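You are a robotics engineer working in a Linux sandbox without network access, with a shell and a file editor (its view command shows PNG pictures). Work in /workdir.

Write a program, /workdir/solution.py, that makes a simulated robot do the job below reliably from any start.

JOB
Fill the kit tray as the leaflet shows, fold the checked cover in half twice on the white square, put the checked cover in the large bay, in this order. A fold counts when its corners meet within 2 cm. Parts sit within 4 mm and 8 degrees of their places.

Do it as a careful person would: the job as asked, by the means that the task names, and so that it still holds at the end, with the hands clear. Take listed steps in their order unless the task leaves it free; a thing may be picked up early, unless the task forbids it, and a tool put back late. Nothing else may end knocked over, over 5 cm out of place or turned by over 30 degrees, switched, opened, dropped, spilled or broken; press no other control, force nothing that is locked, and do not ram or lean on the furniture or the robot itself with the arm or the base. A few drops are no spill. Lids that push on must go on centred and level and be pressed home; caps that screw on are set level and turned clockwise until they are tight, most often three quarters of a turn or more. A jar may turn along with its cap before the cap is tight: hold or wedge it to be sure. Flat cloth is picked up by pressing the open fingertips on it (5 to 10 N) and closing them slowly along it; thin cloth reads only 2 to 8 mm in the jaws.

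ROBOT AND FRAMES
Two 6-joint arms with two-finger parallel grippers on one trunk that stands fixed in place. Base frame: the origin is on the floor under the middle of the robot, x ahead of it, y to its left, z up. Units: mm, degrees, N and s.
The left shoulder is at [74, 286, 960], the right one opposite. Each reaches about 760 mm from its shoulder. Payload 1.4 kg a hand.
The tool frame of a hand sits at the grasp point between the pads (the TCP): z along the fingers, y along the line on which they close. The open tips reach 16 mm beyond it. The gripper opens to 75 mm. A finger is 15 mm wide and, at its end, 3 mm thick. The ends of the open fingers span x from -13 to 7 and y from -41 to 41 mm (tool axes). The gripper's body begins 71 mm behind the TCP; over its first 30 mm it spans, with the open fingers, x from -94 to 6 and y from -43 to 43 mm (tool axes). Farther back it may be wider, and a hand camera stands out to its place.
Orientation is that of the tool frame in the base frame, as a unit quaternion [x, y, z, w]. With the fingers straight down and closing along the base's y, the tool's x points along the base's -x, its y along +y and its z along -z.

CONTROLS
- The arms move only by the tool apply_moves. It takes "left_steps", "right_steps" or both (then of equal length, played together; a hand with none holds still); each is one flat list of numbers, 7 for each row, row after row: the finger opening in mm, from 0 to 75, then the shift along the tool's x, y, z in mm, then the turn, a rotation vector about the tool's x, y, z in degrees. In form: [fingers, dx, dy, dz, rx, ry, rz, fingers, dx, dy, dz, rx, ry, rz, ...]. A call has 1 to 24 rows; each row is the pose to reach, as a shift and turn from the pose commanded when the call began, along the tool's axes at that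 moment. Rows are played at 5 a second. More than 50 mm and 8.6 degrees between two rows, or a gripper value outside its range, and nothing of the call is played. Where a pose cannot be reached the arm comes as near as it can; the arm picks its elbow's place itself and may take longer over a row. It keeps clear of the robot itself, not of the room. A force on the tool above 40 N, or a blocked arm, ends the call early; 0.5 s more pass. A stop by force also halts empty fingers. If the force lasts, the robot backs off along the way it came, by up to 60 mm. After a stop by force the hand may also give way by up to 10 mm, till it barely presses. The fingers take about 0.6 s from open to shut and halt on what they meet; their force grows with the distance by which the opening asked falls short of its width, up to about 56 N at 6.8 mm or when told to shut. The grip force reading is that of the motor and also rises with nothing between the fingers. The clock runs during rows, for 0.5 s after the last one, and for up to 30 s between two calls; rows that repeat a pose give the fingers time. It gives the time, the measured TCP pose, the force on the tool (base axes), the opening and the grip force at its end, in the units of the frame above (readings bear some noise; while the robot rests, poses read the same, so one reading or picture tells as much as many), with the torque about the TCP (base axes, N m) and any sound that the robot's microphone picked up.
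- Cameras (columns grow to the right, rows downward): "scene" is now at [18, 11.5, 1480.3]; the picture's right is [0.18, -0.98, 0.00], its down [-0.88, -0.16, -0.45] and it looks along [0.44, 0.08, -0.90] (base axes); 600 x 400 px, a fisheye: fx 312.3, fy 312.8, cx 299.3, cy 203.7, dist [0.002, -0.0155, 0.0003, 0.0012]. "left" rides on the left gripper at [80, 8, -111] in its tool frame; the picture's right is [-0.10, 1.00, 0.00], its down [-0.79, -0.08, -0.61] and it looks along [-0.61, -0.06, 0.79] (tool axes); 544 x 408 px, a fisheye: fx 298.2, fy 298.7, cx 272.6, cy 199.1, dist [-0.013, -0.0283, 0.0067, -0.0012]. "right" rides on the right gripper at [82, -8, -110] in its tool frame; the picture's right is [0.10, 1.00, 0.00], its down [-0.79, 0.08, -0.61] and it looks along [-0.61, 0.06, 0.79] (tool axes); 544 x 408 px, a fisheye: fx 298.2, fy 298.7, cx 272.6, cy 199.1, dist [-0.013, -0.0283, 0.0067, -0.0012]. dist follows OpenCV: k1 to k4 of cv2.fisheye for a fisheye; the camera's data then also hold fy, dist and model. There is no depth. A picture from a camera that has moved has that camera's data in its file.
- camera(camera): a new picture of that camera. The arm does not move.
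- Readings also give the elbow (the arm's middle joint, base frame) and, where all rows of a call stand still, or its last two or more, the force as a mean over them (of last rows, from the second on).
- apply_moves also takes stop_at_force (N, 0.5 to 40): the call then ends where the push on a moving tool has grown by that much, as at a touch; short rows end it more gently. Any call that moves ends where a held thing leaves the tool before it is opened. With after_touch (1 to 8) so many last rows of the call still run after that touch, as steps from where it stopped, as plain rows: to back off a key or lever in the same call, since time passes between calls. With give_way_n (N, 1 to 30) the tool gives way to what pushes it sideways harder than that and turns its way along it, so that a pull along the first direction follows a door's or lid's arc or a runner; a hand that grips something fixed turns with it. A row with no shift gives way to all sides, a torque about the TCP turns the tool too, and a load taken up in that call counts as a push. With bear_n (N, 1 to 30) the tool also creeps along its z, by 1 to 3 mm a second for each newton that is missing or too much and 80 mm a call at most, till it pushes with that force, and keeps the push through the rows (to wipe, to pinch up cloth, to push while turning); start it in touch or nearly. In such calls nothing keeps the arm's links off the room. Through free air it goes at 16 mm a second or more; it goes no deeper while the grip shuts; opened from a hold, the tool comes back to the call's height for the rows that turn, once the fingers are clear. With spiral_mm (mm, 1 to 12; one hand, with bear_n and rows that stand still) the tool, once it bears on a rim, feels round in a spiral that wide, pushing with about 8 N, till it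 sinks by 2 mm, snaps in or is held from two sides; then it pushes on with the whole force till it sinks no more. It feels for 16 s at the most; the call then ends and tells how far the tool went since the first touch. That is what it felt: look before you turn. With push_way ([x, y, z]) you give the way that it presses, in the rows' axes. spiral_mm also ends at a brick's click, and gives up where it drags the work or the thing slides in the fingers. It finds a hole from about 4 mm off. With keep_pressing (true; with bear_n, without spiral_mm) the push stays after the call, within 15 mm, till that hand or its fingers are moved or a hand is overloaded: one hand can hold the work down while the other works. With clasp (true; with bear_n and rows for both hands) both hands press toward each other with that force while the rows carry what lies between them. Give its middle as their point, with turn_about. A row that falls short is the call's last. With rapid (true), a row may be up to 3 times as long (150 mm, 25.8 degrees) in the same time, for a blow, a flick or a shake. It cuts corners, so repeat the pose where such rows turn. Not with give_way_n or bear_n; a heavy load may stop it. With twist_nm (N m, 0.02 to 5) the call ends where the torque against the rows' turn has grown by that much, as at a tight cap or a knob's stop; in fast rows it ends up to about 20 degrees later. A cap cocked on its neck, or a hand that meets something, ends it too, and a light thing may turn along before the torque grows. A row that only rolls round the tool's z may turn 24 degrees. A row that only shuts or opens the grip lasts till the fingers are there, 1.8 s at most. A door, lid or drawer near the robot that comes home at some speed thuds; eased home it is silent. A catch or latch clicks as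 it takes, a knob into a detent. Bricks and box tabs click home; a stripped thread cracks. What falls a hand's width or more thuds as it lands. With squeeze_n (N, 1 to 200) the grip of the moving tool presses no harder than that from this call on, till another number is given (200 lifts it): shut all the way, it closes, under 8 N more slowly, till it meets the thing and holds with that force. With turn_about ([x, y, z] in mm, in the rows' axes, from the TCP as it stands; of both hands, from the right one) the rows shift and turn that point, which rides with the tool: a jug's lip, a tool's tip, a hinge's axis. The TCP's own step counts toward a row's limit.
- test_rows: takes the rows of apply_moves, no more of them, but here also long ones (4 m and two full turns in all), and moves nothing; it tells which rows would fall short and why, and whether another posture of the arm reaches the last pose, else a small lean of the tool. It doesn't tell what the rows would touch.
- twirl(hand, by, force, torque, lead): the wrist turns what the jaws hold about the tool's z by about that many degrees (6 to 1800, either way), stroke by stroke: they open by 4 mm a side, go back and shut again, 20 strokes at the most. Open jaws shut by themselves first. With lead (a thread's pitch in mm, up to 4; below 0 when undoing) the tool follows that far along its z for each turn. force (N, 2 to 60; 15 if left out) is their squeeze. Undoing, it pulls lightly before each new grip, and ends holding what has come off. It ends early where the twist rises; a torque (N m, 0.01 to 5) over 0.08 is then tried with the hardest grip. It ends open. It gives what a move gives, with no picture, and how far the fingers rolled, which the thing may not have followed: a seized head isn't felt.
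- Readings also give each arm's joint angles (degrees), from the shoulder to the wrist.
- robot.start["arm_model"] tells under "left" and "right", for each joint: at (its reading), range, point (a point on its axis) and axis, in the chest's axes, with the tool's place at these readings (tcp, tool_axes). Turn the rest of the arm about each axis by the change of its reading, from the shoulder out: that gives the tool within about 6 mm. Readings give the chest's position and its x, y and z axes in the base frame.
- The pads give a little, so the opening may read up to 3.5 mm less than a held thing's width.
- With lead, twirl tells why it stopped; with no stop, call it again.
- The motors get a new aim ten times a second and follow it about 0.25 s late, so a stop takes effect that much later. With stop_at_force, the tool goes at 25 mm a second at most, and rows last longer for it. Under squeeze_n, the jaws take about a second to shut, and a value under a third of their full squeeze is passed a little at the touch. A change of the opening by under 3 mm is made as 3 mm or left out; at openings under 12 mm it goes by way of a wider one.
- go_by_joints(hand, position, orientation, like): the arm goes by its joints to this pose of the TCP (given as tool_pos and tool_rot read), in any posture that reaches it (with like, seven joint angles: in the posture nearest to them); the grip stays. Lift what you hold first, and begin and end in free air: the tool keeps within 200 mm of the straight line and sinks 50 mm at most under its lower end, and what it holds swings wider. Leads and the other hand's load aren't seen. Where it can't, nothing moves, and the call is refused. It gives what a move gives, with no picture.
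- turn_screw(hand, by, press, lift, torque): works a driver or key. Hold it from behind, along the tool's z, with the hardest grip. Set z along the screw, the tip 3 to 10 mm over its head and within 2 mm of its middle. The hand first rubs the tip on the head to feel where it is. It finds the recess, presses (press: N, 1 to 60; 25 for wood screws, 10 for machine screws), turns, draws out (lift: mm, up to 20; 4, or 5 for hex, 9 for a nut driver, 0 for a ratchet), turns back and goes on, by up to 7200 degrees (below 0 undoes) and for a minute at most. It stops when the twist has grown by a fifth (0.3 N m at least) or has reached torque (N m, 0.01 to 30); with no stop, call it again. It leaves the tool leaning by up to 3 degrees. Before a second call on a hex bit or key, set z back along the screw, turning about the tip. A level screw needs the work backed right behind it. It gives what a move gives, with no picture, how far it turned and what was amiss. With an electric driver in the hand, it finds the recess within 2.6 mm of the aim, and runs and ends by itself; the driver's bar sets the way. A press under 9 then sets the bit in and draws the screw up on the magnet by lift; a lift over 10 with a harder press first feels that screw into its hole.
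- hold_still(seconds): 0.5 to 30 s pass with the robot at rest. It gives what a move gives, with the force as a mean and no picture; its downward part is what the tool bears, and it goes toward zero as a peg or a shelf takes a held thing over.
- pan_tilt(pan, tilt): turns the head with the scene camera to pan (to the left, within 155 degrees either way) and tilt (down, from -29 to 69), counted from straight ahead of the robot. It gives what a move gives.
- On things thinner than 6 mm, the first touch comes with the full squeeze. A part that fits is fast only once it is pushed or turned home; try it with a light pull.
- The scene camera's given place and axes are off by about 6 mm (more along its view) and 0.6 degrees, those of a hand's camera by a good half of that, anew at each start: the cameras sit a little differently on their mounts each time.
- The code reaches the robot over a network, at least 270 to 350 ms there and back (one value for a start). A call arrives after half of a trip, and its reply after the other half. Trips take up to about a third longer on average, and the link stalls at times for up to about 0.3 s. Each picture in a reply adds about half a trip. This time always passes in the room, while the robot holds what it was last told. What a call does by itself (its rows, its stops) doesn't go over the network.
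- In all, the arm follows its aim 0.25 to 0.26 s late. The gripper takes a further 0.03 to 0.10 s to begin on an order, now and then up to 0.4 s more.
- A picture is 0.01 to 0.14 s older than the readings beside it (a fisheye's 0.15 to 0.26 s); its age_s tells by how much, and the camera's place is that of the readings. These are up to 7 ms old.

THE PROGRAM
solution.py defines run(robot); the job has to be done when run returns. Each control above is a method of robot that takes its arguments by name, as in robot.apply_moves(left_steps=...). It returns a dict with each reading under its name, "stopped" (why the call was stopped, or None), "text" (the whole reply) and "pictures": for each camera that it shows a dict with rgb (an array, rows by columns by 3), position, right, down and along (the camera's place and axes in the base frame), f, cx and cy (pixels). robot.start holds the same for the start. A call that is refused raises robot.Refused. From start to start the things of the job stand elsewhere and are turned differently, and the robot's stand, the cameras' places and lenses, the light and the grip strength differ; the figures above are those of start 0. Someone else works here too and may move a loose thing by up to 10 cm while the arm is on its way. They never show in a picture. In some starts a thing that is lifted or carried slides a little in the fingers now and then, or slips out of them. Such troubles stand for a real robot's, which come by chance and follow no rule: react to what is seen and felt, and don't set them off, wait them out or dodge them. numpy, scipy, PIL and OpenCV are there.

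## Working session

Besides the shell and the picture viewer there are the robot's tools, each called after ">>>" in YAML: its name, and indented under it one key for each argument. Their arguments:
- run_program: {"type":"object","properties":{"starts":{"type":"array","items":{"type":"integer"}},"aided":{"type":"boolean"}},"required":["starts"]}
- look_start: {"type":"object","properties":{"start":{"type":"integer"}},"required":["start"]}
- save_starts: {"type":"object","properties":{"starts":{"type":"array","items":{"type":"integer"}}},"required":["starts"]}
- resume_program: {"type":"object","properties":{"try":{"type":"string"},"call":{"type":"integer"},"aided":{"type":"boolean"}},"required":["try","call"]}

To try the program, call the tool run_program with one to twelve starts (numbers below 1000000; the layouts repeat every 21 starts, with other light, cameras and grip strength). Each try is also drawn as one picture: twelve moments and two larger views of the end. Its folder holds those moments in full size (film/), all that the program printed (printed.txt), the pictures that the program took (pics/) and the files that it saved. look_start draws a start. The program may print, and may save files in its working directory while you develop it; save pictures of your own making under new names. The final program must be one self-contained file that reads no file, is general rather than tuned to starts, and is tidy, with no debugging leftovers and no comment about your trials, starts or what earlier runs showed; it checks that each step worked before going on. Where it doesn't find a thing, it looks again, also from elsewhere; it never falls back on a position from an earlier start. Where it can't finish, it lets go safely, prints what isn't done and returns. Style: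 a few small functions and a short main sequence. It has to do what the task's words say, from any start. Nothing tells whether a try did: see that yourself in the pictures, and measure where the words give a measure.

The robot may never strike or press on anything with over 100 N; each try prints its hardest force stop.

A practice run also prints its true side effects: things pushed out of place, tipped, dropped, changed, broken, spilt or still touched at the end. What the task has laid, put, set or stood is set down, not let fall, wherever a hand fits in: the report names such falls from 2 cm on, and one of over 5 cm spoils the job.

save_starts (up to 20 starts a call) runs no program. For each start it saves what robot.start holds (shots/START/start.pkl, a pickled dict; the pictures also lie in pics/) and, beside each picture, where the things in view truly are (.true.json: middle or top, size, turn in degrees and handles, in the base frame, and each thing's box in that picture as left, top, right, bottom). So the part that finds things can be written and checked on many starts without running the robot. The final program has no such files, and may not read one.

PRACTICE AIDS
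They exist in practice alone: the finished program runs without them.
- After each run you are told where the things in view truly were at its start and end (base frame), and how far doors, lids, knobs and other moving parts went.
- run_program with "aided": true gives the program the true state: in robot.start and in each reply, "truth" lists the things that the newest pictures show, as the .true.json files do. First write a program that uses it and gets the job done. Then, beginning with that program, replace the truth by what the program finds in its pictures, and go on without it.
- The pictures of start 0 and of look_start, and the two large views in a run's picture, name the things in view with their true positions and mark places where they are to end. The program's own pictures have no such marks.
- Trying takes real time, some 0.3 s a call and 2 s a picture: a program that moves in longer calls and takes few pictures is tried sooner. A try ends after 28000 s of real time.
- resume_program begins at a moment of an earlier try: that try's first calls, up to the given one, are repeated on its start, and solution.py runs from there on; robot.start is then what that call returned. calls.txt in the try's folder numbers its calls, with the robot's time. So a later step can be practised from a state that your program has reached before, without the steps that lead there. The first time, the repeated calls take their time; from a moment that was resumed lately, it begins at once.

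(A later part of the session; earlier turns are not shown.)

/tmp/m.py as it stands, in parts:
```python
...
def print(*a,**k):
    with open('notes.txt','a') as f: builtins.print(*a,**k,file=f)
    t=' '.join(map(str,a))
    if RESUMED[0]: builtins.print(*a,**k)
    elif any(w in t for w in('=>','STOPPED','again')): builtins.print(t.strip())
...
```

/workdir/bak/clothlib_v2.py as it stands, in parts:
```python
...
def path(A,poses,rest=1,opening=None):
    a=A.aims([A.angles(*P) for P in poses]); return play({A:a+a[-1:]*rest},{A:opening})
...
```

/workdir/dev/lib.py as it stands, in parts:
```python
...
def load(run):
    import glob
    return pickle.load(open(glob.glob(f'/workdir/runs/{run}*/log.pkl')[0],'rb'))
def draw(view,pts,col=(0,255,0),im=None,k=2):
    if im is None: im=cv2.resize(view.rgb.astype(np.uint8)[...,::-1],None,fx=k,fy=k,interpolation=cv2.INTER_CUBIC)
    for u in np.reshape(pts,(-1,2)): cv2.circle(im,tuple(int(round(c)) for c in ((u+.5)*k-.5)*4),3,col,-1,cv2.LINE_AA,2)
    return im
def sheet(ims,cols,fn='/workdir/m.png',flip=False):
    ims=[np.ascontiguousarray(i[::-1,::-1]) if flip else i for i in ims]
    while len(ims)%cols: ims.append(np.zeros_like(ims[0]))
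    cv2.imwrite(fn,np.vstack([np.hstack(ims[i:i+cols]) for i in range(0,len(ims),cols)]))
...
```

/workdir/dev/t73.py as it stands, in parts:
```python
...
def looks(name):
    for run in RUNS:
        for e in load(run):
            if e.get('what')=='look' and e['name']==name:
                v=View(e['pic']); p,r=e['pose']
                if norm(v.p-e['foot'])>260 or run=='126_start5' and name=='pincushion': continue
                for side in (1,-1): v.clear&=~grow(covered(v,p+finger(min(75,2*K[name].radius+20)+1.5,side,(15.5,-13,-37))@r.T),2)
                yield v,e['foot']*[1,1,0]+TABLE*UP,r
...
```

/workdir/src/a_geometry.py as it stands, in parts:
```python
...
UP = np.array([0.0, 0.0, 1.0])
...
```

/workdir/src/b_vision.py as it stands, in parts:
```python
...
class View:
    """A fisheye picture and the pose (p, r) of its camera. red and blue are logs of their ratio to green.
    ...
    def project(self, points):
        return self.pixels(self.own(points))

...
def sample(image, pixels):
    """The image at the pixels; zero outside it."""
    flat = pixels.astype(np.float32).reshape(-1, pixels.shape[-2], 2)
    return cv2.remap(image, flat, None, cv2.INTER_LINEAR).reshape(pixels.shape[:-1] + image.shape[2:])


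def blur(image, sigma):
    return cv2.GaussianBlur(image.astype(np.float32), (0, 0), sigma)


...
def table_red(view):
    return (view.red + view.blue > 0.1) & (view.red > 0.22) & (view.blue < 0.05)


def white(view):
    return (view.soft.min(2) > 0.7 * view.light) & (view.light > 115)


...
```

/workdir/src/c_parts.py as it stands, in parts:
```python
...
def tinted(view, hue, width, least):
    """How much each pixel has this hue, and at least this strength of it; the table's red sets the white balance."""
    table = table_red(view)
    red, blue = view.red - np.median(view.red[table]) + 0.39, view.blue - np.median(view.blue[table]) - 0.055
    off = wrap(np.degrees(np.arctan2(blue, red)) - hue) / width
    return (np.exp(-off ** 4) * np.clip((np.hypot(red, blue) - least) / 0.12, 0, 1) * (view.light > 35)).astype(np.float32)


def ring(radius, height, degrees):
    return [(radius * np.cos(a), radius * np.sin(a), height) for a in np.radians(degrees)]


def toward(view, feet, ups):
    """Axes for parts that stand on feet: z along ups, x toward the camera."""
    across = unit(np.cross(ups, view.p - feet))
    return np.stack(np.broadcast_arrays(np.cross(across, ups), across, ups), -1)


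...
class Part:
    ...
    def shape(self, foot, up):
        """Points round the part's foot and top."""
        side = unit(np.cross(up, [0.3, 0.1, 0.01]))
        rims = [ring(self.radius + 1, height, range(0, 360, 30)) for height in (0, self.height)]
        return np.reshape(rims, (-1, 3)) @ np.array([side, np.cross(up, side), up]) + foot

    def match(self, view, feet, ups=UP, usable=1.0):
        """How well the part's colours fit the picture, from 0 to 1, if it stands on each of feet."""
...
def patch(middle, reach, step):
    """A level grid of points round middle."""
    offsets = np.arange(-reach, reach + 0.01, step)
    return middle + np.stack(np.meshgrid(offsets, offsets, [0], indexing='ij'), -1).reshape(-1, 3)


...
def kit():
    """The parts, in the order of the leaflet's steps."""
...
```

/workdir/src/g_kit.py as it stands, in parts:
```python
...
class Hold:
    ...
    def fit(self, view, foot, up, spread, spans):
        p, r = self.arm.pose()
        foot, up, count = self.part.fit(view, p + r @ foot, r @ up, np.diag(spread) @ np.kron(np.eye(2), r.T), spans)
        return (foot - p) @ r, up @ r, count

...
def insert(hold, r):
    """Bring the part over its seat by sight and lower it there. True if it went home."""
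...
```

>>> run_program:
  starts: [0,1,2,4,5,6,8,9,10,11,18,20]
  aided: true

```text
start 0: the program ran to its end; ended at 484 s after 199 calls; force stops 0; side effects: none; picture: runs/150_start0/film.png
truly, at the start (base frame, mm): thread spool middle [560.0, -173.0, 768.0], turned -54.0 degrees; thread spool middle [661.0, -327.0, 768.0], turned 97.0 degrees; braid reel middle [413.0, -484.0, 760.0], turned 20.0 degrees; needle tube middle [553.0, -472.0, 769.0], turned 164.0 degrees; button tin middle [705.0, -253.0, 760.0], turned 84.0 degrees; pincushion middle [580.0, -78.0, 763.0], turned 54.0 degrees; checked cover middle [456.0, 142.0, 741.0], its own corners [[339.0, 331.0, 741.0], [270.0, 37.0, 742.0], [564.0, -39.0, 741.0], [633.0, 256.0, 741.0]], 100% lying open; white square top [435.0, 140.0, 740.0], turned -90.0 degrees; large bay top [375.0, -290.0, 745.0], turned -90.0 degrees; kit tray middle [375.0, -225.0, 758.0], turned -90.0 degrees
truly, at the end (base frame, mm): thread spool middle [438.0, -159.0, 773.0], turned -54.0 degrees; thread spool middle [439.0, -97.0, 773.0], turned 132.0 degrees; braid reel middle [413.0, -484.0, 760.0], turned 20.0 degrees; needle tube middle [396.0, -145.0, 766.0], turned -18.0 degrees; button tin middle [705.0, -253.0, 760.0], turned 84.0 degrees; pincushion middle [580.0, -78.0, 763.0], turned 54.0 degrees; checked cover middle [456.0, 142.0, 741.0], its own corners [[339.0, 331.0, 741.0], [270.0, 37.0, 742.0], [564.0, -39.0, 741.0], [633.0, 256.0, 741.0]], 100% lying open; white square top [435.0, 140.0, 740.0], turned -90.0 degrees; large bay top [375.0, -290.0, 745.0], turned -90.0 degrees; fabric roll middle [380.0, 905.0, 775.0], turned -90.0 degrees; fabric roll middle [455.0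, 905.0, 775.0], turned -90.0 degrees
Looking again: the needle tube is not in the hand.
Looking again: the needle tube is not where it was.
Looking again: the needle tube is not where it was.
Looking again: the needle tube is not where it was.
STOPPED the needle tube is not where it was

start 1: the program ran to its end; ended at 1080 s after 489 calls; force stops 0; side effects: none; picture: runs/150_start1/film.png
truly, at the start (base frame, mm): thread spool middle [525.0, -154.0, 768.0], turned -146.0 degrees; thread spool middle [674.0, -300.0, 768.0], turned -95.0 degrees; braid reel middle [589.0, -328.0, 760.0], turned -99.0 degrees; needle tube middle [514.0, -433.0, 769.0], turned -73.0 degrees; button tin middle [587.0, -66.0, 760.0], turned 68.0 degrees; pincushion middle [568.0, -243.0, 763.0], turned 92.0 degrees; checked cover middle [466.0, 197.0, 741.0], its own corners [[303.0, 347.0, 741.0], [316.0, 45.0, 742.0], [620.0, 53.0, 741.0], [606.0, 355.0, 741.0]], 100% lying open; white square top [435.0, 190.0, 740.0], turned -90.0 degrees; large bay top [375.0, -240.0, 745.0], turned -90.0 degrees; kit tray middle [375.0, -175.0, 758.0], turned -90.0 degrees
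truly, at the end (base frame, mm): thread spool middle [439.0, -109.0, 773.0], turned -147.0 degrees; thread spool middle [439.0, -47.0, 773.0], turned -66.0 degrees; braid reel middle [375.0, -48.0, 765.0], turned -20.0 degrees; needle tube middle [375.0, -109.0, 774.0], turned -23.0 degrees; button tin middle [311.0, -48.0, 765.0], turned -91.0 degrees; pincushion middle [310.0, -110.0, 767.0], turned 132.0 degrees; checked cover middle [374.0, -240.0, 752.0], its own corners [[446.0, -309.0, 750.0], [438.0, -314.0, 746.0], [440.0, -319.0, 747.0], [443.0, -309.0, 749.0]], 25% lying open; white square top [435.0, 190.0, 740.0], turned -90.0 degrees; large bay top [375.0, -240.0, 745.0], turned -90.0 degrees
=> [[-2, 5], [6, 10], [3, 10]] max 12 top 33 open 0.25 in bay [[75, 73, 2], [-75, 59, 19], [-73, -62, 19], [65, -79, 2]]

start 2: the program ran to its end; ended at 981 s after 451 calls; force stops 0; side effects: none; picture: runs/150_start2/film.png
truly, at the start (base frame, mm): thread spool middle [500.0, -15.0, 768.0], turned 65.0 degrees; thread spool middle [560.0, -70.0, 768.0], turned -77.0 degrees; braid reel middle [584.0, 31.0, 760.0], turned 19.0 degrees; needle tube middle [577.0, 160.0, 769.0], turned 54.0 degrees; button tin middle [470.0, 76.0, 760.0], turned 22.0 degrees; pincushion middle [583.0, -137.0, 763.0], turned 15.0 degrees; checked cover middle [362.0, 318.0, 741.0], its own corners [[232.0, 498.0, 741.0], [184.0, 200.0, 742.0], [483.0, 145.0, 741.0], [531.0, 444.0, 741.0]], 100% lying open; white square top [385.0, 290.0, 740.0], turned -90.0 degrees; large bay top [325.0, -140.0, 745.0], turned -90.0 degrees; leaflet middle [738.0, 162.0, 873.0], turned -89.0 degrees; kit tray middle [325.0, -75.0, 758.0], turned -90.0 degrees
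truly, at the end (base frame, mm): thread spool middle [390.0, -9.0, 773.0], turned 84.0 degrees; thread spool middle [389.0, 52.0, 773.0], turned -51.0 degrees; braid reel middle [325.0, 53.0, 765.0], turned -11.0 degrees; needle tube middle [325.0, -8.0, 774.0], turned 14.0 degrees; button tin middle [262.0, 54.0, 765.0], turned -91.0 degrees; pincushion middle [262.0, -10.0, 767.0], turned 125.0 degrees; checked cover middle [318.0, -149.0, 753.0], its own corners [[396.0, -219.0, 747.0], [378.0, -226.0, 746.0], [393.0, -215.0, 746.0], [332.0, -156.0, 748.0]], 26% lying open; white square top [385.0, 290.0, 740.0], turned -90.0 degrees; large bay top [325.0, -140.0, 745.0], turned -90.0 degrees
=> [[-15, -11], [3, -4], [-61, 59]] max 90 top 41 open 0.26 in bay [[71, 59, 2], [-75, 56, 16], [-72, -86, 2], [71, -79, 2]]

start 4: the program ran to its end; ended at 668 s after 292 calls; force stops 0; side effects: none; picture: runs/150_start4/film.png
truly, at the start (base frame, mm): thread spool middle [523.0, -292.0, 768.0], turned -153.0 degrees; thread spool middle [686.0, 64.0, 768.0], turned -165.0 degrees; braid reel middle [451.0, -308.0, 760.0], turned -159.0 degrees; needle tube middle [566.0, 32.0, 769.0], turned 108.0 degrees; button tin middle [634.0, -149.0, 760.0], turned -76.0 degrees; pincushion middle [674.0, -22.0, 763.0], turned -1.0 degrees; checked cover middle [513.0, 308.0, 741.0], its own corners [[335.0, 440.0, 741.0], [380.0, 141.0, 742.0], [681.0, 181.0, 741.0], [636.0, 480.0, 741.0]], 100% lying open; white square top [485.0, 290.0, 740.0], turned -90.0 degrees; large bay top [425.0, -140.0, 745.0], turned -90.0 degrees; kit tray middle [425.0, -75.0, 758.0], turned -90.0 degrees
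truly, at the end (base frame, mm): thread spool middle [489.0, -9.0, 773.0], turned -113.0 degrees; thread spool middle [488.0, 53.0, 773.0], turned -174.0 degrees; braid reel middle [425.0, 54.0, 765.0], turned -89.0 degrees; needle tube middle [424.0, -9.0, 774.0], turned 98.0 degrees; button tin middle [634.0, -149.0, 760.0], turned -76.0 degrees; pincushion middle [674.0, -22.0, 763.0], turned -1.0 degrees; checked cover middle [513.0, 308.0, 741.0], its own corners [[335.0, 440.0, 741.0], [380.0, 141.0, 742.0], [681.0, 181.0, 741.0], [636.0, 480.0, 741.0]], 100% lying open; white square top [485.0, 290.0, 740.0], turned -90.0 degrees; large bay top [425.0, -140.0, 745.0], turned -90.0 degrees
Looking again: the pincushion is not where it was.
Looking again: the pincushion is not where it was.
Looking again: the pincushion is not where it was.
STOPPED the pincushion is not where it was

start 5: the program ran to its end; ended at 707 s after 315 calls; force stops 0; side effects: none; picture: runs/150_start5/film.png
truly, at the start (base frame, mm): thread spool middle [564.0, -360.0, 768.0], turned 134.0 degrees; thread spool middle [559.0, -236.0, 768.0], turned -39.0 degrees; braid reel middle [644.0, -432.0, 760.0], turned 81.0 degrees; needle tube middle [513.0, -106.0, 769.0], turned -49.0 degrees; button tin middle [588.0, -77.0, 760.0], turned 104.0 degrees; pincushion middle [765.0, -247.0, 763.0], turned 34.0 degrees; checked cover middle [454.0, 188.0, 741.0], its own corners [[263.0, 300.0, 741.0], [340.0, 8.0, 742.0], [635.0, 80.0, 741.0], [557.0, 372.0, 741.0]], 100% lying open; white square top [435.0, 140.0, 740.0], turned -90.0 degrees; large bay top [375.0, -290.0, 745.0], turned -90.0 degrees; kit tray middle [375.0, -225.0, 758.0], turned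 -90.0 degrees
truly, at the end (base frame, mm): thread spool middle [440.0, -159.0, 773.0], turned 154.0 degrees; thread spool middle [440.0, -97.0, 773.0], turned -16.0 degrees; braid reel middle [376.0, -97.0, 765.0], turned 164.0 degrees; needle tube middle [376.0, -158.0, 774.0], turned -29.0 degrees; button tin middle [588.0, -77.0, 760.0], turned 104.0 degrees; pincushion middle [765.0, -247.0, 763.0], turned 34.0 degrees; checked cover middle [454.0, 188.0, 741.0], its own corners [[263.0, 300.0, 741.0], [340.0, 8.0, 742.0], [635.0, 80.0, 741.0], [557.0, 372.0, 741.0]], 100% lying open; white square top [435.0, 140.0, 740.0], turned -90.0 degrees; large bay top [375.0, -290.0, 745.0], turned -90.0 degrees; fabric roll middle [380.0, 905.0, 775.0], turned -90.0 degrees; fabric roll middle [455.0, 905.0, 775.0], turned -90.0 degrees
Looking again: the braid reel is not in the hand.
Looking again: the pincushion is not where it was.
Looking again: the pincushion is not where it was.
Looking again: the pincushion is not where it was.
STOPPED the pincushion is not where it was

start 6: the program ran to its end; ended at 711 s after 322 calls; force stops 0; side effects: none; picture: runs/150_start6/film.png
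truly, at the start (base frame, mm): thread spool middle [559.0, -211.0, 768.0], turned 42.0 degrees; thread spool middle [596.0, -299.0, 768.0], turned 110.0 degrees; braid reel middle [437.0, -420.0, 760.0], turned 155.0 degrees; needle tube middle [599.0, -129.0, 769.0], turned -178.0 degrees; button tin middle [521.0, -84.0, 760.0], turned 73.0 degrees; pincushion middle [697.0, -375.0, 763.0], turned 1.0 degrees; checked cover middle [417.0, 197.0, 741.0], its own corners [[264.0, 358.0, 741.0], [257.0, 56.0, 742.0], [560.0, 42.0, 741.0], [568.0, 345.0, 741.0]], 100% lying open; white square top [435.0, 190.0, 740.0], turned -90.0 degrees; large bay top [375.0, -240.0, 745.0], turned -90.0 degrees; kit tray middle [375.0, -175.0, 758.0], turned -90.0 degrees
truly, at the end (base frame, mm): thread spool middle [439.0, -108.0, 773.0], turned 82.0 degrees; thread spool middle [439.0, -47.0, 773.0], turned 146.0 degrees; braid reel middle [375.0, -47.0, 765.0], turned -115.0 degrees; needle tube middle [376.0, -109.0, 774.0], turned -168.0 degrees; button tin middle [521.0, -84.0, 760.0], turned 73.0 degrees; pincushion middle [697.0, -375.0, 763.0], turned 1.0 degrees; checked cover middle [417.0, 197.0, 741.0], its own corners [[264.0, 358.0, 741.0], [257.0, 56.0, 742.0], [560.0, 42.0, 741.0], [568.0, 345.0, 741.0]], 100% lying open; white square top [435.0, 190.0, 740.0], turned -90.0 degrees; large bay top [375.0, -240.0, 745.0], turned -90.0 degrees; fabric roll middle [380.0, 955.0, 775.0], turned -90.0 degrees
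Looking again: the pink spool is not in the hand.
Looking again: the pincushion is not where it was.
Looking again: the pincushion is not where it was.
Looking again: the pincushion is not where it was.
STOPPED the pincushion is not where it was

start 8: the program ran to its end; ended at 955 s after 432 calls; force stops 0; side effects: none; picture: runs/150_start8/film.png
truly, at the start (base frame, mm): thread spool middle [484.0, -156.0, 768.0], turned 32.0 degrees; thread spool middle [568.0, -281.0, 768.0], turned 65.0 degrees; braid reel middle [417.0, -347.0, 760.0], turned -97.0 degrees; needle tube middle [513.0, -307.0, 769.0], turned -75.0 degrees; button tin middle [575.0, -174.0, 760.0], turned 42.0 degrees; pincushion middle [527.0, -58.0, 763.0], turned -119.0 degrees; checked cover middle [415.0, 238.0, 741.0], its own corners [[231.0, 361.0, 741.0], [291.0, 65.0, 742.0], [589.0, 120.0, 741.0], [529.0, 416.0, 741.0]], 100% lying open; white square top [385.0, 240.0, 740.0], turned -90.0 degrees; large bay top [325.0, -190.0, 745.0], turned -90.0 degrees; kit tray middle [325.0, -125.0, 758.0], turned -90.0 degrees; leaflet middle [715.0, 182.0, 873.0], turned -88.0 degrees
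truly, at the end (base frame, mm): thread spool middle [390.0, -59.0, 773.0], turned 63.0 degrees; thread spool middle [389.0, 3.0, 773.0], turned 102.0 degrees; braid reel middle [326.0, 3.0, 765.0], turned -19.0 degrees; needle tube middle [325.0, -60.0, 774.0], turned -35.0 degrees; button tin middle [262.0, 4.0, 765.0], turned -89.0 degrees; pincushion middle [262.0, -59.0, 767.0], turned -19.0 degrees; checked cover middle [336.0, -173.0, 756.0], its own corners [[410.0, -254.0, 746.0], [432.0, -108.0, 772.0], [390.0, -272.0, 746.0], [391.0, -264.0, 748.0]], 31% lying open; white square top [385.0, 240.0, 740.0], turned -90.0 degrees; large bay top [325.0, -190.0, 745.0], turned -90.0 degrees
STOPPED the cover does not lie in the bay

start 9: the program ran to its end; ended at 950 s after 442 calls; force stops 0; side effects: none; picture: runs/150_start9/film.png
truly, at the start (base frame, mm): thread spool middle [698.0, -395.0, 768.0], turned 22.0 degrees; thread spool middle [553.0, -143.0, 768.0], turned -168.0 degrees; braid reel middle [395.0, -449.0, 760.0], turned -39.0 degrees; needle tube middle [520.0, -239.0, 769.0], turned -92.0 degrees; button tin middle [634.0, 46.0, 760.0], turned 123.0 degrees; pincushion middle [612.0, -322.0, 763.0], turned -173.0 degrees; checked cover middle [429.0, 167.0, 741.0], its own corners [[261.0, 311.0, 741.0], [285.0, 10.0, 742.0], [588.0, 28.0, 741.0], [564.0, 330.0, 741.0]], 100% lying open; white square top [435.0, 140.0, 740.0], turned -90.0 degrees; large bay top [375.0, -290.0, 745.0], turned -90.0 degrees; kit tray middle [375.0, -225.0, 758.0], turned -90.0 degrees
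truly, at the end (base frame, mm): thread spool middle [439.0, -158.0, 773.0], turned 58.0 degrees; thread spool middle [439.0, -97.0, 773.0], turned -150.0 degrees; braid reel middle [376.0, -97.0, 765.0], turned 71.0 degrees; needle tube middle [375.0, -160.0, 774.0], turned -71.0 degrees; button tin middle [312.0, -98.0, 765.0], turned -91.0 degrees; pincushion middle [311.0, -160.0, 767.0], turned -133.0 degrees; checked cover middle [381.0, -293.0, 750.0], its own corners [[465.0, -356.0, 749.0], [455.0, -356.0, 746.0], [458.0, -358.0, 747.0], [459.0, -362.0, 749.0]], 27% lying open; white square top [435.0, 140.0, 740.0], turned -90.0 degrees; large bay top [375.0, -290.0, 745.0], turned -90.0 degrees; fabric roll middle [380.0, 905.0, 775.0], turned -90.0 degrees; fabric roll middle [455.0, 905.0, 775.0], turned -90.0 degrees; fabric roll middle [380.0, 980.0, 775.0], turned -90.0 degrees
=> [[-3, 2], [7, 2], [1, -4]] max 10 top 25 open 0.27 in bay [[75, 76, 13], [-74, 61, 11], [-62, -85, 6], [90, -66, 4]]

start 10: the program ran to its end; ended at 731 s after 326 calls; force stops 0; side effects: none; picture: runs/150_start10/film.png
truly, at the start (base frame, mm): thread spool middle [523.0, -179.0, 768.0], turned 141.0 degrees; thread spool middle [434.0, -399.0, 768.0], turned -3.0 degrees; braid reel middle [660.0, -300.0, 760.0], turned -13.0 degrees; needle tube middle [541.0, -315.0, 769.0], turned -135.0 degrees; button tin middle [729.0, -153.0, 760.0], turned 75.0 degrees; pincushion middle [511.0, -82.0, 763.0], turned 45.0 degrees; checked cover middle [354.0, 256.0, 741.0], its own corners [[176.0, 388.0, 741.0], [221.0, 90.0, 742.0], [522.0, 128.0, 741.0], [477.0, 428.0, 741.0]], 100% lying open; white square top [385.0, 240.0, 740.0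], turned -90.0 degrees; large bay top [325.0, -190.0, 745.0], turned -90.0 degrees; kit tray middle [325.0, -125.0, 758.0], turned -90.0 degrees; leaflet middle [705.0, 157.0, 873.0], turned -94.0 degrees
truly, at the end (base frame, mm): thread spool middle [389.0, -59.0, 773.0], turned 169.0 degrees; thread spool middle [389.0, 3.0, 773.0], turned 48.0 degrees; braid reel middle [325.0, 3.0, 765.0], turned 45.0 degrees; needle tube middle [324.0, -59.0, 774.0], turned -95.0 degrees; button tin middle [729.0, -153.0, 760.0], turned 75.0 degrees; pincushion middle [262.0, -59.0, 767.0], turned 24.0 degrees; checked cover middle [354.0, 256.0, 741.0], its own corners [[176.0, 388.0, 741.0], [221.0, 90.0, 742.0], [522.0, 128.0, 741.0], [477.0, 428.0, 741.0]], 100% lying open; white square top [385.0, 240.0, 740.0], turned -90.0 degrees; large bay top [325.0, -190.0, 745.0], turned -90.0 degrees
Looking again: the button tin is not where it was.
Looking again: the button tin is not where it was.
Looking again: the button tin is not where it was.
STOPPED the button tin is not where it was

start 11: the program ran to its end; ended at 1070 s after 450 calls; force stops 0; side effects: none; picture: runs/150_start11/film.png
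truly, at the start (base frame, mm): thread spool middle [639.0, -196.0, 768.0], turned -92.0 degrees; thread spool middle [519.0, -168.0, 768.0], turned -80.0 degrees; braid reel middle [403.0, -370.0, 760.0], turned -168.0 degrees; needle tube middle [503.0, -116.0, 769.0], turned -117.0 degrees; button tin middle [443.0, -10.0, 760.0], turned -112.0 degrees; pincushion middle [660.0, -106.0, 763.0], turned -57.0 degrees; checked cover middle [349.0, 286.0, 741.0], its own corners [[173.0, 421.0, 741.0], [214.0, 121.0, 742.0], [514.0, 158.0, 745.0], [475.0, 454.0, 741.0]], 100% lying open; white square top [335.0, 240.0, 740.0], turned -90.0 degrees; large bay top [275.0, -190.0, 745.0], turned -90.0 degrees; kit tray middle [275.0, -125.0, 758.0], turned -90.0 degrees; leaflet middle [597.0, 212.0, 873.0], turned -90.0 degrees
truly, at the end (base frame, mm): thread spool middle [339.0, -59.0, 773.0], turned -63.0 degrees; thread spool middle [339.0, 3.0, 773.0], turned 9.0 degrees; braid reel middle [403.0, -370.0, 760.0], turned -168.0 degrees; needle tube middle [234.0, -23.0, 764.0], turned -108.0 degrees; button tin middle [443.0, -10.0, 760.0], turned -112.0 degrees; pincushion middle [660.0, -106.0, 763.0], turned -57.0 degrees; checked cover middle [349.0, 286.0, 741.0], its own corners [[173.0, 421.0, 741.0], [214.0, 121.0, 742.0], [514.0, 158.0, 745.0], [475.0, 454.0, 741.0]], 100% lying open; white square top [335.0, 240.0, 740.0], turned -90.0 degrees; large bay top [275.0, -190.0, 745.0], turned -90.0 degrees
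Looking again: the needle tube is not in the hand.
Looking again: the needle tube is not in the hand.
Looking again: the needle tube is not where it was.
Looking again: the needle tube is not where it was.
Looking again: the needle tube is not where it was.
STOPPED the needle tube is not where it was

start 18: the program ran to its end; ended at 528 s after 249 calls; force stops 0; side effects: none; picture: runs/150_start18/film.png
truly, at the start (base frame, mm): thread spool middle [492.0, -81.0, 768.0], turned -149.0 degrees; thread spool middle [416.0, -393.0, 768.0], turned -9.0 degrees; braid reel middle [519.0, -397.0, 760.0], turned 139.0 degrees; needle tube middle [565.0, -177.0, 769.0], turned -17.0 degrees; button tin middle [507.0, -241.0, 760.0], turned -75.0 degrees; pincushion middle [735.0, -129.0, 763.0], turned -29.0 degrees; checked cover middle [409.0, 201.0, 741.0], its own corners [[212.0, 303.0, 741.0], [304.0, 16.0, 742.0], [595.0, 102.0, 741.0], [503.0, 390.0, 741.0]], 100% lying open; white square top [385.0, 190.0, 740.0], turned -90.0 degrees; large bay top [325.0, -240.0, 745.0], turned -90.0 degrees; kit tray middle [325.0, -175.0, 758.0], turned -90.0 degrees
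truly, at the end (base frame, mm): thread spool middle [389.0, -109.0, 773.0], turned -168.0 degrees; thread spool middle [389.0, -47.0, 773.0], turned 43.0 degrees; braid reel middle [326.0, -47.0, 765.0], turned -131.0 degrees; needle tube middle [326.0, -109.0, 774.0], turned 12.0 degrees; button tin middle [507.0, -241.0, 760.0], turned -75.0 degrees; pincushion middle [735.0, -129.0, 763.0], turned -29.0 degrees; checked cover middle [409.0, 201.0, 741.0], its own corners [[212.0, 303.0, 741.0], [304.0, 16.0, 742.0], [595.0, 102.0, 741.0], [503.0, 390.0, 741.0]], 100% lying open; white square top [385.0, 190.0, 740.0], turned -90.0 degrees; large bay top [325.0, -240.0, 745.0], turned -90.0 degrees; fabric roll middle [405.0, 955.0, 775.0], turned -90.0 degrees
Looking again: the pincushion is out of reach.
Looking again: the pincushion is out of reach.
Looking again: the pincushion is out of reach.
STOPPED the pincushion is out of reach

start 20: the program ran to its end; ended at 942 s after 439 calls; force stops 0; side effects: none; picture: runs/150_start20/film.png
truly, at the start (base frame, mm): thread spool middle [633.0, -254.0, 768.0], turned -29.0 degrees; thread spool middle [613.0, -181.0, 768.0], turned -176.0 degrees; braid reel middle [485.0, -112.0, 760.0], turned 71.0 degrees; needle tube middle [660.0, -362.0, 769.0], turned -1.0 degrees; button tin middle [476.0, -4.0, 760.0], turned -13.0 degrees; pincushion middle [508.0, -343.0, 763.0], turned -29.0 degrees; checked cover middle [426.0, 193.0, 741.0], its own corners [[277.0, 357.0, 741.0], [263.0, 55.0, 742.0], [566.0, 35.0, 741.0], [580.0, 337.0, 741.0]], 100% lying open; white square top [385.0, 190.0, 740.0], turned -90.0 degrees; large bay top [325.0, -240.0, 745.0], turned -90.0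 degrees; kit tray middle [325.0, -175.0, 758.0], turned -90.0 degrees; leaflet middle [725.0, 111.0, 873.0], turned -83.0 degrees
truly, at the end (base frame, mm): thread spool middle [389.0, -109.0, 773.0], turned -9.0 degrees; thread spool middle [389.0, -46.0, 773.0], turned -151.0 degrees; braid reel middle [326.0, -47.0, 765.0], turned 122.0 degrees; needle tube middle [325.0, -109.0, 774.0], turned 39.0 degrees; button tin middle [261.0, -47.0, 765.0], turned -90.0 degrees; pincushion middle [261.0, -109.0, 767.0], turned 10.0 degrees; checked cover middle [326.0, -249.0, 751.0], its own corners [[409.0, -319.0, 746.0], [395.0, -315.0, 746.0], [382.0, -328.0, 746.0], [401.0, -317.0, 746.0]], 27% lying open; white square top [385.0, 190.0, 740.0], turned -90.0 degrees; large bay top [325.0, -240.0, 745.0], turned -90.0 degrees; fabric roll middle [405.0, 955.0, 775.0], turned -90.0 degrees
=> [[13, 13], [27, 9], [19, 11]] max 28 top 27 open 0.27 in bay [[68, 68, 12], [-76, 56, 11], [-66, -86, 15], [84, -79, 1]]
```

```bash
cd /workdir; for s in 0 11 4 5 6 10 18; do echo "== $s"; grep -v '^pink spool.*chk 0\.[5-9]\|^teal spool.*chk 0\.[5-9]\|^$' runs/150_start$s/notes.txt | cut -c1-260; done
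```

```text
== 0
 [ready@55]
needle tube cost 1.1 r [16, -20, 30] LEFT 165Looking again: the needle tube is not in the hand.
 spot needle tube 0.24
needle tube cost 1.3 r [12, 0, 30] spot needle tube 0.27Looking again: the needle tube is not where it was.
 spot needle tube 0.24
needle tube cost 1.3 r [12, 0, 30] spot needle tube 0.28Looking again: the needle tube is not where it was.
 spot needle tube 0.24
needle tube cost 1.3 r [12, 0, 30] spot needle tube 0.25Looking again: the needle tube is not where it was.
 spot needle tube 0.25
needle tube cost 1.3 r [12, 0, 30] spot needle tube 0.26
STOPPED the needle tube is not where it was
calls 199
== 11
 [ready@56]
needle tube cost 1.1 r [16, 20, 40] home 0
needle tube cost 1.1 r [16, 20, 40] SLIP 0.9 -0.1 1.7 24>76 home 0
needle tube cost 1.1 r [16, 20, 40] home 0
needle tube cost 1.1 r [16, 20, 40] home 0
needle tube cost 1.1 r [16, 20, 40] home 0
needle tube cost 1.1 r [16, 20, 40] home 0
needle tube cost 1.1 r [16, 20, 40] SLIP 0.7 0.1 3.0 26>77 home 0
needle tube cost 1.1 r [16, 20, 40] home 0
needle tube cost 1.1 r [16, 20, 40] LEFT 382Looking again: the needle tube is not in the hand.
needle tube cost 1.3 r [8, 40, 70] spot needle tube 0.37 spot needle tube 0.32 spot needle tube 0.32 spot needle tube 0.32Looking again: the needle tube is not in the hand.
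needle tube cost 1.3 r [12, 30, 40] spot needle tube 0.00Looking again: the needle tube is not where it was.
needle tube cost 1.3 r [12, 30, 40] spot needle tube 0.00Looking again: the needle tube is not where it was.
needle tube cost 1.3 r [12, 30, 40] spot needle tube 0.00Looking again: the needle tube is not where it was.
needle tube cost 1.3 r [12, 30, 40] spot needle tube 0.00
STOPPED the needle tube is not where it was
calls 450
== 4
 [ready@57]
needle tube cost 2.1 l [28, -30, -40] | 1 2 69 | 1 -1 18 | -2 1 16 | 0 1 15 | -2 0 17 | 0 -1 5 home 1 745 chk 0.65 [0, 0, 1] 62
braid reel cost 2.4 r [16, 0, 70] | 0 0 70 | 0 1 32 | 1 1 4 home 1 745 chk 0.72 [1, 1, 1] 114 [pincushion@244]
pincushion cost 10.8 r [52, 40, 40] spot pincushion 0.16Looking again: the pincushion is not where it was.
 [pincushion@257]
pincushion cost 10.8 r [52, 40, 40] spot pincushion 0.18Looking again: the pincushion is not where it was.
 [pincushion@268]
pincushion cost 10.8 r [52, 40, 40] spot pincushion 0.13Looking again: the pincushion is not where it was.
 [pincushion@282]
pincushion cost 10.9 r [52, 40, 40] spot pincushion 0.14
STOPPED the pincushion is not where it was
calls 292
== 5
 [ready@56]
needle tube cost 1.1 r [12, 10, 30] | 0 -3 69 | 0 0 16 | 4 2 13 | -1 0 15 | 2 1 2 home 1 745 chk 0.66 [0, 0, 2] 70
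braid reel cost 3.3 r [28, -10, 60] LEFT 206Looking again: the braid reel is not in the hand.
braid reel cost 2.7 r [20, 0, 60] | 1 1 69 | 0 1 33 | 1 1 3 home 1 745 chk 0.82 [1, 0, 1] 131 [pincushion@250]
pincushion cost 13.6 r [50, 0, -250] spot pincushion 0.36
pincushion cost 11.4 r [48, 0, -50] spot pincushion 0.37 spot pincushion 0.13Looking again: the pincushion is not where it was.
 [pincushion@268]
pincushion cost 13.5 r [50, 0, -250] spot pincushion 0.33
pincushion cost 11.6 r [48, 0, -50] spot pincushion 0.39 spot pincushion 0.23Looking again: the pincushion is not where it was.
 [pincushion@284]
pincushion cost 13.6 r [50, 0, -250] spot pincushion 0.37
pincushion cost 11.4 r [48, 0, -50] spot pincushion 0.40 spot pincushion 0.24Looking again: the pincushion is not where it was.
 [pincushion@297]
pincushion cost 13.6 r [50, 0, -250] spot pincushion 0.36
pincushion cost 11.1 r [44, 0, -50]
pincushion cost 12.9 r [50, 10, -250] spot pincushion 0.13
STOPPED the pincushion is not where it was
calls 315
== 6
 [ready@55]
pink spool cost 1.7 r [20, 0, 40]Looking again: the pink spool is not in the hand.
needle tube cost 2.1 r [28, 20, 30] | 1 -2 67 | -3 -1 16 | 1 0 16 | 2 1 4 home 1 745 chk 0.70 [1, 0, 2] 59
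braid reel cost 2.2 r [8, -10, 80] SLIP -0.7 0.0 3.4 19>106 | 0 3 67 | 0 -1 33 | -1 -1 37 | 0 0 32 | 0 1 4 home 1 745 chk 0.71 [0, 0, 0] 99 [pincushion@262]
pincushion cost 7.9 r [44, -10, 50] spot pincushion 0.32 spot pincushion 0.26Looking again: the pincushion is not where it was.
 [pincushion@277]
pincushion cost 7.8 r [44, -10, 50] spot pincushion 0.34 spot pincushion 0.27Looking again: the pincushion is not where it was.
 [pincushion@291]
pincushion cost 7.8 r [44, -10, 50] spot pincushion 0.26Looking again: the pincushion is not where it was.
 [pincushion@306]
pincushion cost 7.8 r [44, -10, 50] spot pincushion 0.33 spot pincushion 0.31 spot pincushion 0.30
STOPPED the pincushion is not where it was
calls 322
== 10
 [ready@56]
needle tube cost 1.1 r [16, 0, 40] | 0 -1 70 | 0 0 17 | 0 0 2 home 1 745 chk 0.62 [0, 0, 1] 70
braid reel cost 4.1 r [36, 0, 60] | 1 -3 67 | 0 0 35 | 0 1 2 home 1 745 chk 0.85 [0, 1, 0] 147 [pincushion@214]
pincushion cost 4.0 r [8, 60, 40] | 1 1 70 | 1 1 17 | 1 1 16 | -1 -1 16 | -1 -1 16 | 1 1 2 home 1 745 chk 0.36 [0, 0, -2] 48
button tin cost 12.4 r [54, 10, 90]
button tin cost 70017.0 r [54, -10, -246] spot button tin 0.10Looking again: the button tin is not where it was.
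button tin cost 12.4 r [54, 10, 90]
button tin cost 70017.0 r [54, -10, -246] spot button tin 0.10Looking again: the button tin is not where it was.
button tin cost 12.4 r [54, 10, 90]
button tin cost 70017.4 r [54, -10, -245] spot button tin 0.22Looking again: the button tin is not where it was.
button tin cost 12.4 r [54, 10, 90]
button tin cost 70017.2 r [54, -10, -246] spot button tin 0.05
STOPPED the button tin is not where it was
calls 326
== 18
 [ready@57]
needle tube cost 1.5 r [20, 10, 40] SLIP -0.2 -0.1 -0.5 50>78 | 2 0 69 | -1 0 18 | -1 -1 17 | 0 -1 17 | 2 1 4 home 1 745 chk 0.69 [1, 0, 2] 63
braid reel cost 2.3 r [12, -10, 80] | -1 0 68 | -1 -1 33 | 1 0 35 | -2 -1 32 | 0 0 34 | 1 0 2 home 1 745 chk 0.77 [1, 0, 0] 120 [pincushion@243]
pincushion cost infLooking again: the pincushion is out of reach.
 [pincushion@245]
pincushion cost infLooking again: the pincushion is out of reach.
 [pincushion@247]
pincushion cost infLooking again: the pincushion is out of reach.
 [pincushion@249]
pincushion cost inf
STOPPED the pincushion is out of reach
calls 249
```

```bash
cd /workdir; cat > dev/looks.py <<'E'
"last hand looks of runs: dev/looks.py run:name:count ..."
import sys; sys.path.insert(0,'dev')
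from lib import *
ims=[]
for a in sys.argv[2:]:
    run,name,idx=a.split(':'); Ls=[l for l in load(run) if l.get('what') in('look','held','check') and name in l['name']]
    for i in eval('['+idx+']'):
        l=Ls[i]; v=View(l['pic']); part=[p for p in kit() if name in p.name][0]
        im=draw(v,v.project(part.shape(l['foot'],l.get('up',UP))),k=1)[::-1,::-1][28:,52:492]; im=np.ascontiguousarray(cv2.resize(im,(330,285),interpolation=cv2.INTER_AREA))
        cv2.putText(im,'%s %s %d/%d'%(run[-7:],l['what'],i,len(Ls)),(3,14),0,.5,(0,255,255),1); ims.append(im)
sheet(ims,int(sys.argv[1]))
E
python3 dev/looks.py 4 150_start4:pinc:0 150_start5:pinc:0,1,2 150_start6:pinc:0,1 150_start10:tin:0,1 150_start0:tube:2,3 150_start11:tube:1,2
```

```text
(no output)
```

View /workdir/m.png

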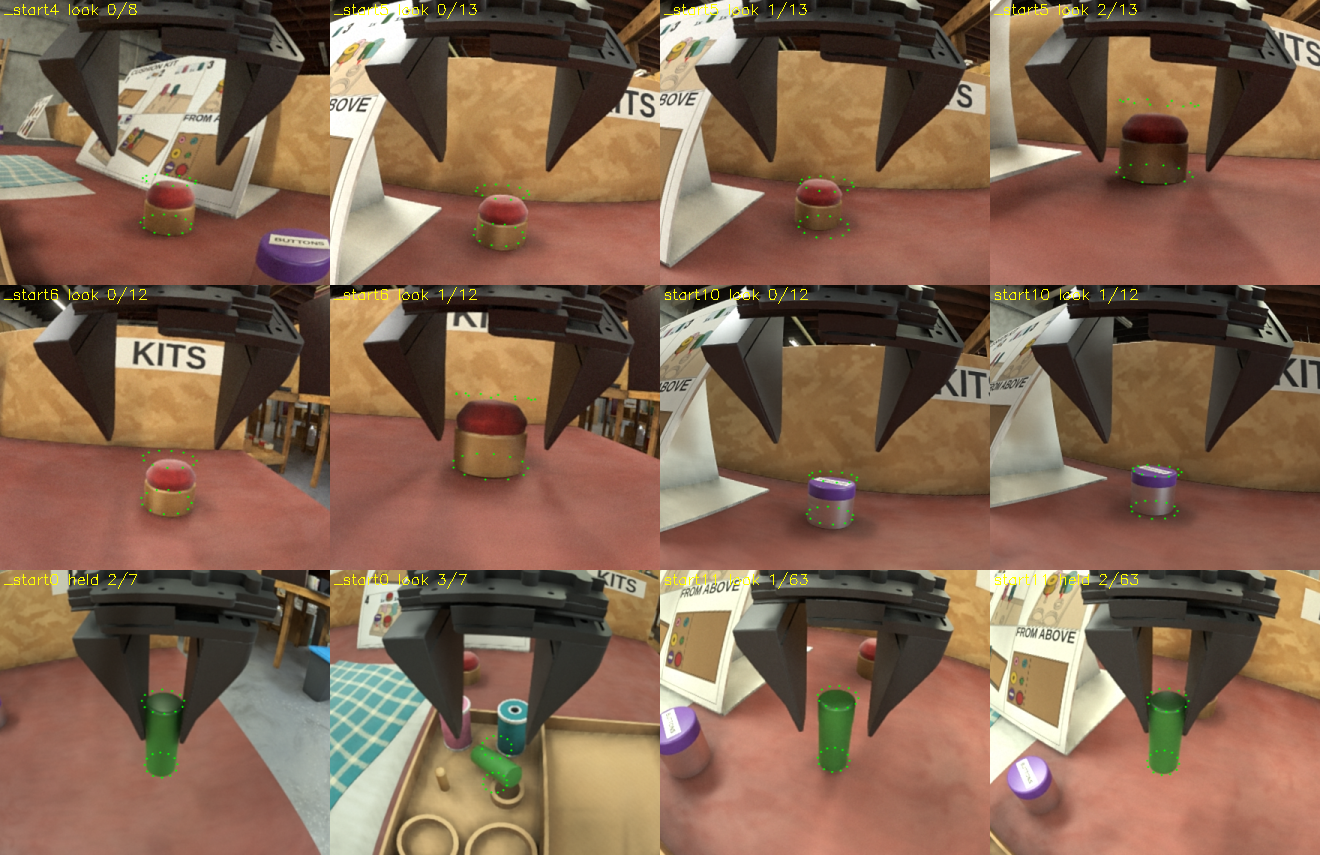

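```bash
cd /workdir; for s in 1 9 2 8 20; do echo "== $s"; sed -n '/filled@/,$p' runs/150_start$s/notes.txt | grep -v '^$' | sed 's/pressed1.*level/level/' | cut -c1-420; done
```

```text
== 1
 [filled@383]
cover 0 [306, 313] 0.91 [29, 6] cost 0.9 offset [[-3, 0], [2, 0]] level 0.0 0.5 tilt [0, 16] yaw [-268, -267] shut1 [2.2, 1.9] off [0, -2] 
cover 1 [149, 307] 0.90 [-78, 25] [[3, 4], [-5, 3]]  [strip@416]shut2 1.9 bare 0.00 0.03 span 72 corner err [[5, 1], [1, 3]] over k-tip [[64, -10, -8], [56, -12, -9], [69, -19, -11]] 
cover 2 [155, 158] 0.89 [-84, 16] [[-4, 3], [2, 11], [-5, 7]] max 11 top 28 open 0.29 
 [folded@450]
pinch off 4.1 w 5.5 [[-5, 2], [6, 9], [1, 8]] max 13 w 3.3 peek3 [[-4, 3], [4, 7], [1, 8]] max 10 bare 0.00 0.06 gap 21 gap 16 held3 [[-3, 3], [2, 6], [1, 7]] max 8 shut3 4.1 hang3 [[-3, -3], [4, 14], [2, 5]] max 19 laid3 [[-5, -2], [3, 4], [2, 5]] max 13 
=> [[-2, 5], [6, 10], [3, 10]] max 12 top 33 open 0.25 in bay [[75, 73, 2], [-75, 59, 19], [-73, -62, 19], [65, -79, 2]]
calls 489
== 9
 [filled@332]
cover 0 [305, 314] 0.91 [-9, 26] cost 0.4 offset [[-1, 0], [4, 0]] level -0.1 0.5 tilt [0, 4] yaw [-265, -265] shut1 [2.3, 2.0] off [-1, -2] 
cover 1 [149, 305] 0.89 [-67, 21] [[4, 4], [-3, 3]]  [strip@369]shut2 2.5 bare 0.00 0.01 span 72 corner err [[1, 0], [-2, 2]] over k-tip [[65, 16, 35], [77, -26, 1], [71, -22, -14]] 
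cover 2 [153, 156] 0.91 [-63, 26] [[-3, 3], [8, -4], [8, -5]] max 14 top 27 open 0.27 
 [folded@404]
pinch off 6.9 w 4.7 [[-3, 2], [10, -4], [8, -5]] max 15 w 4.0 peek3 [[-3, 2], [3, -6], [1, -8]] max 11 bare 0.00 -0.00 gap 20 gap 16 held3 [[-4, 2], [2, -5], [-1, -7]] max 11 shut3 4.0 hang3 [[-28, -17], [5, 4], [2, 3]] max 42 laid3 [[-3, 2], [6, 1], [1, -3]] max 13 
=> [[-3, 2], [7, 2], [1, -4]] max 10 top 25 open 0.27 in bay [[75, 76, 13], [-74, 61, 11], [-62, -85, 6], [90, -66, 4]]
calls 442
== 2
 [filled@347]
cover 0 [305, 309] 0.91 [-25, 26] cost 2.1 offset [[0, 0], [4, -1]] level -0.1 0.3 tilt [0, 19] yaw [81, 81] shut1 [2.6, 2.4] off [0, -3] 
cover 1 [147, 304] 0.88 [-17, 25] [[6, 3], [-6, 1]]  [strip@379]shut2 3.1 bare 0.00 0.05 span 76 corner err [[3, 2], [-2, 4]] over k-tip [[69, 20, 33], [21, 38, -9], [76, -20, -10]] 
cover 2 [151, 157] 0.86 [-19, 31] [[-5, 2], [3, -4], [-55, 58]] max 85 top 28 open 0.27 
 [folded@412]
pinch off 2.7 w 5.3 [[-6, 2], [4, -6], [-58, 55]] max 87 w 2.6 peek3 [[-6, 2], [-6, -7], [-63, 55]] max 84 bare 0.00 0.06 gap 22 gap 16 held3 [[-7, 1], [1, -8], [-67, 50]] max 91 shut3 4.3 hang3 [[-5, 3], [-1, -5], [-48, 51]] max 85 laid3 [[-25, -14], [3, -5], [-63, 49]] max 90 
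=> [[-15, -11], [3, -4], [-61, 59]] max 90 top 41 open 0.26 in bay [[71, 59, 2], [-75, 56, 16], [-72, -86, 2], [71, -79, 2]]
calls 451
== 8
 [filled@324]
cover 0 [306, 311] 0.91 [27, -3] cost 1.9 offset [[-1, 0], [1, 0]] level -0.0 0.3 tilt [0, 24] yaw [-258, -258] shut1 [2.6, 2.9] off [-4, -6] 
cover 1 [145, 307] 0.89 [-27, 20] [[3, 8], [2, 8]]  [strip@357]shut2 1.9 bare 0.00 -0.02 span 72 corner err [[-5, -2], [-5, 3]] over k-tip [[74, -14, -8], [74, -18, -10], [75, -27, -12]] 
cover 2 [152, 158] 0.88 [-38, 19] [[-1, 6], [1, 13], [0, 9]] max 14 top 41 open 0.27 
 [folded@392]
pinch off 3.6 w 3.8 [[-4, 5], [8, 13], [1, 9]] max 15 w 3.8 peek3 [[-3, 5], [7, 11], [-1, 9]] max 13 bare 0.14 -0.00 gap 17 gap 16 held3 [[-8, -1], [13, 15], [-2, 9]] max 27 shut3 3.2 hang3 [[3, -47], [17, 12], [3, 13]] max 198 laid3 [[40, 157], [18, 12], [-1, 6]] max 162 
STOPPED the cover does not lie in the bay
calls 432
== 20
 [filled@333]
cover 0 [305, 313] 0.91 [38, 2] cost 0.8 offset [[2, 0], [2, 0]] level -0.0 0.1 tilt [0, 8] yaw [88, 88] shut1 [2.3, 2.3] off [0, 9] 
cover 1 [142, 310] 0.90 [-23, 20] [[4, 14], [19, 12]]  [strip@368]shut2 2.7 bare 0.00 0.04 span 70 corner err [[-4, -9], [15, 3]] over k-tip [[65, 13, 35], [74, -15, -5], [58, -19, -14]] 
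cover 2 [152, 153] 0.90 [-26, 25] [[17, 14], [22, -2], [18, 4]] max 22 top 24 open 0.27 
 [folded@400]
pinch off 0.9 w 4.6 [[16, 16], [25, 2], [20, 7]] max 25 w 4.2 peek3 [[16, 16], [21, 1], [16, 6]] max 23 bare 0.00 0.05 gap 22 gap 17 held3 [[12, 12], [18, 0], [13, 4]] max 23 shut3 3.8 hang3 [[-19, -23], [20, -5], [14, -3]] max 54 laid3 [[9, 1], [24, 0], [16, 3]] max 25 
=> [[13, 13], [27, 9], [19, 11]] max 28 top 27 open 0.27 in bay [[68, 68, 12], [-76, 56, 11], [-66, -86, 15], [84, -79, 1]]
calls 439
```

```bash
cd /workdir; sed -n 76,125p src/b_vision.py; cat > dev/s1.py <<'E'
import sys; sys.path.insert(0,'dev')
from lib import *
def view_of(l):
    v=View(l['pic']); return v
for s,name in((4,'pinc'),(5,'pinc'),(6,'pinc'),(10,'tin'),(0,'tube'),(10,'pinc'),(1,'pinc'),(1,'tin')):
    Ls=[l for l in load(f'150_start{s}/') if l.get('what')=='look' and name in l['name']]
    part=[p for p in kit() if name in p.name][0]; o=[]
    for l in Ls[:4]:
        v=view_of(l); feet=patch(l['foot'],15,1.5); sc=part.match(v,feet); f=feet[sc.argmax()][None]
        axes=toward(v,f,UP).swapaxes(-1,-2)
        def share(lk,pts): return sample(blur(lk,.6),v.project(f[:,None]+np.array(pts)@axes)).mean()
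        bands=[(b,tinted(v,*b.tint)) for b in part.bands if b.tint]
        ft,_,n=part.fit(v,f[0],UP,np.diag([4,4,1.5,.3,.3,0])[:5])
        o.append('%.2f n%d '%(sc.max(),n)+' '.join('%.1f-%.1f'%(share(k,b.side),share(k,b.outside)) for b,k in bands)+' top %.1f bey %.1f'%(share(np.maximum(bands[0][1],white(v)),ring(.6*part.radius,part.height-2,range(30,360,60))),share(bands[0][1],ring(part.radius+4,part.height+3,(140,180,220))))+' wb %.2f %.2f'%(np.median(v.red[table_red(v)]),np.median(v.blue[table_red(v)])))
    print(s,name,' | '.join(o))
E
python3 dev/s1.py
```

```text
    return grow(shrink(((top - rgb.min(2) < 0.25 * top) & (top < 135)) | (top < 35), 1), 1)


def unhidden(view):
    return view.clear & ~grow(dark(view), 3)


def wood(view):
    return (view.red + view.blue < 0.08) & (view.red - view.blue > 0.33) & (view.red > 0) & (view.light > 50)


def table_red(view):
    return (view.red + view.blue > 0.1) & (view.red > 0.22) & (view.blue < 0.05)


def white(view):
    return (view.soft.min(2) > 0.7 * view.light) & (view.light > 115)


def teal(view):
    return (view.red < -0.28) & (abs(view.blue) < 0.3) & (view.light > 40)


# An outline is an array of samples: a point, a point farther along the edge and a point on its darker side.

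def straight(a, b, outward, spacing=6.0):
    a, b = np.array(a, float), np.array(b, float)
    n = max(2, int(norm(b - a) / spacing))
    points = a + (b - a) * ((np.arange(n) + 0.5) / n)[:, None]
    return np.stack([points, points + 0.2 * unit(b - a), points + 0.2 * np.array(outward)], 1)


def circle(centre, radius, outward=1, n=36):
    a = np.arange(n) * 2 * np.pi / n
    spokes = np.stack([np.cos(a), np.sin(a), 0 * a], 1)
    points = np.array(centre) + radius * spokes
    return np.stack([points, points + 0.2 * np.cross(UP, spokes), points + 0.2 * outward * spokes], 1)


def edge_points(view, shades, outline, span, usable):
    """For each sample, the sharpest fall of its shade within span pixels across it: place, normal, whether found."""
    seen = view.pixels(outline)
    start, along = seen[:, 0], unit(seen[:, 1] - seen[:, 0])
    across = along[:, ::-1] * [-1, 1]
    across *= np.sign((across * (seen[:, 2] - start)).sum(1))[:, None]
    steps = np.arange(-span - 1, span + 1.01, 0.5)
    spots = start[:, None] + across[:, None] * steps[:, None]
    profiles = np.array([sum(sample(shade, spots + k * along[:, None]) for k in (-1, 0, 1)) / 3 for shade, _ in shades])
    rows = np.arange(len(outline))
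    profile = profiles[np.searchsorted(np.cumsum([count for _, count in shades]), rows, 'right'), rows]Traceback (most recent call last):
  File "/workdir/dev/s1.py", line 6, in <module>
    Ls=[l for l in load(f'150_start{s}/') if l.get('what')=='look' and name in l['name']]
                   ~~~~^^^^^^^^^^^^^^^^^^
  File "/workdir/dev/lib.py", line 7, in load
    return pickle.load(open(glob.glob(f'/workdir/runs/{run}*/log.pkl')[0],'rb'))
                            ~~~~~~~~~~~~~~~~~~~~~~~~~~~~~~~~~~~~~~~~~~^^^
IndexError: list index out of range
```

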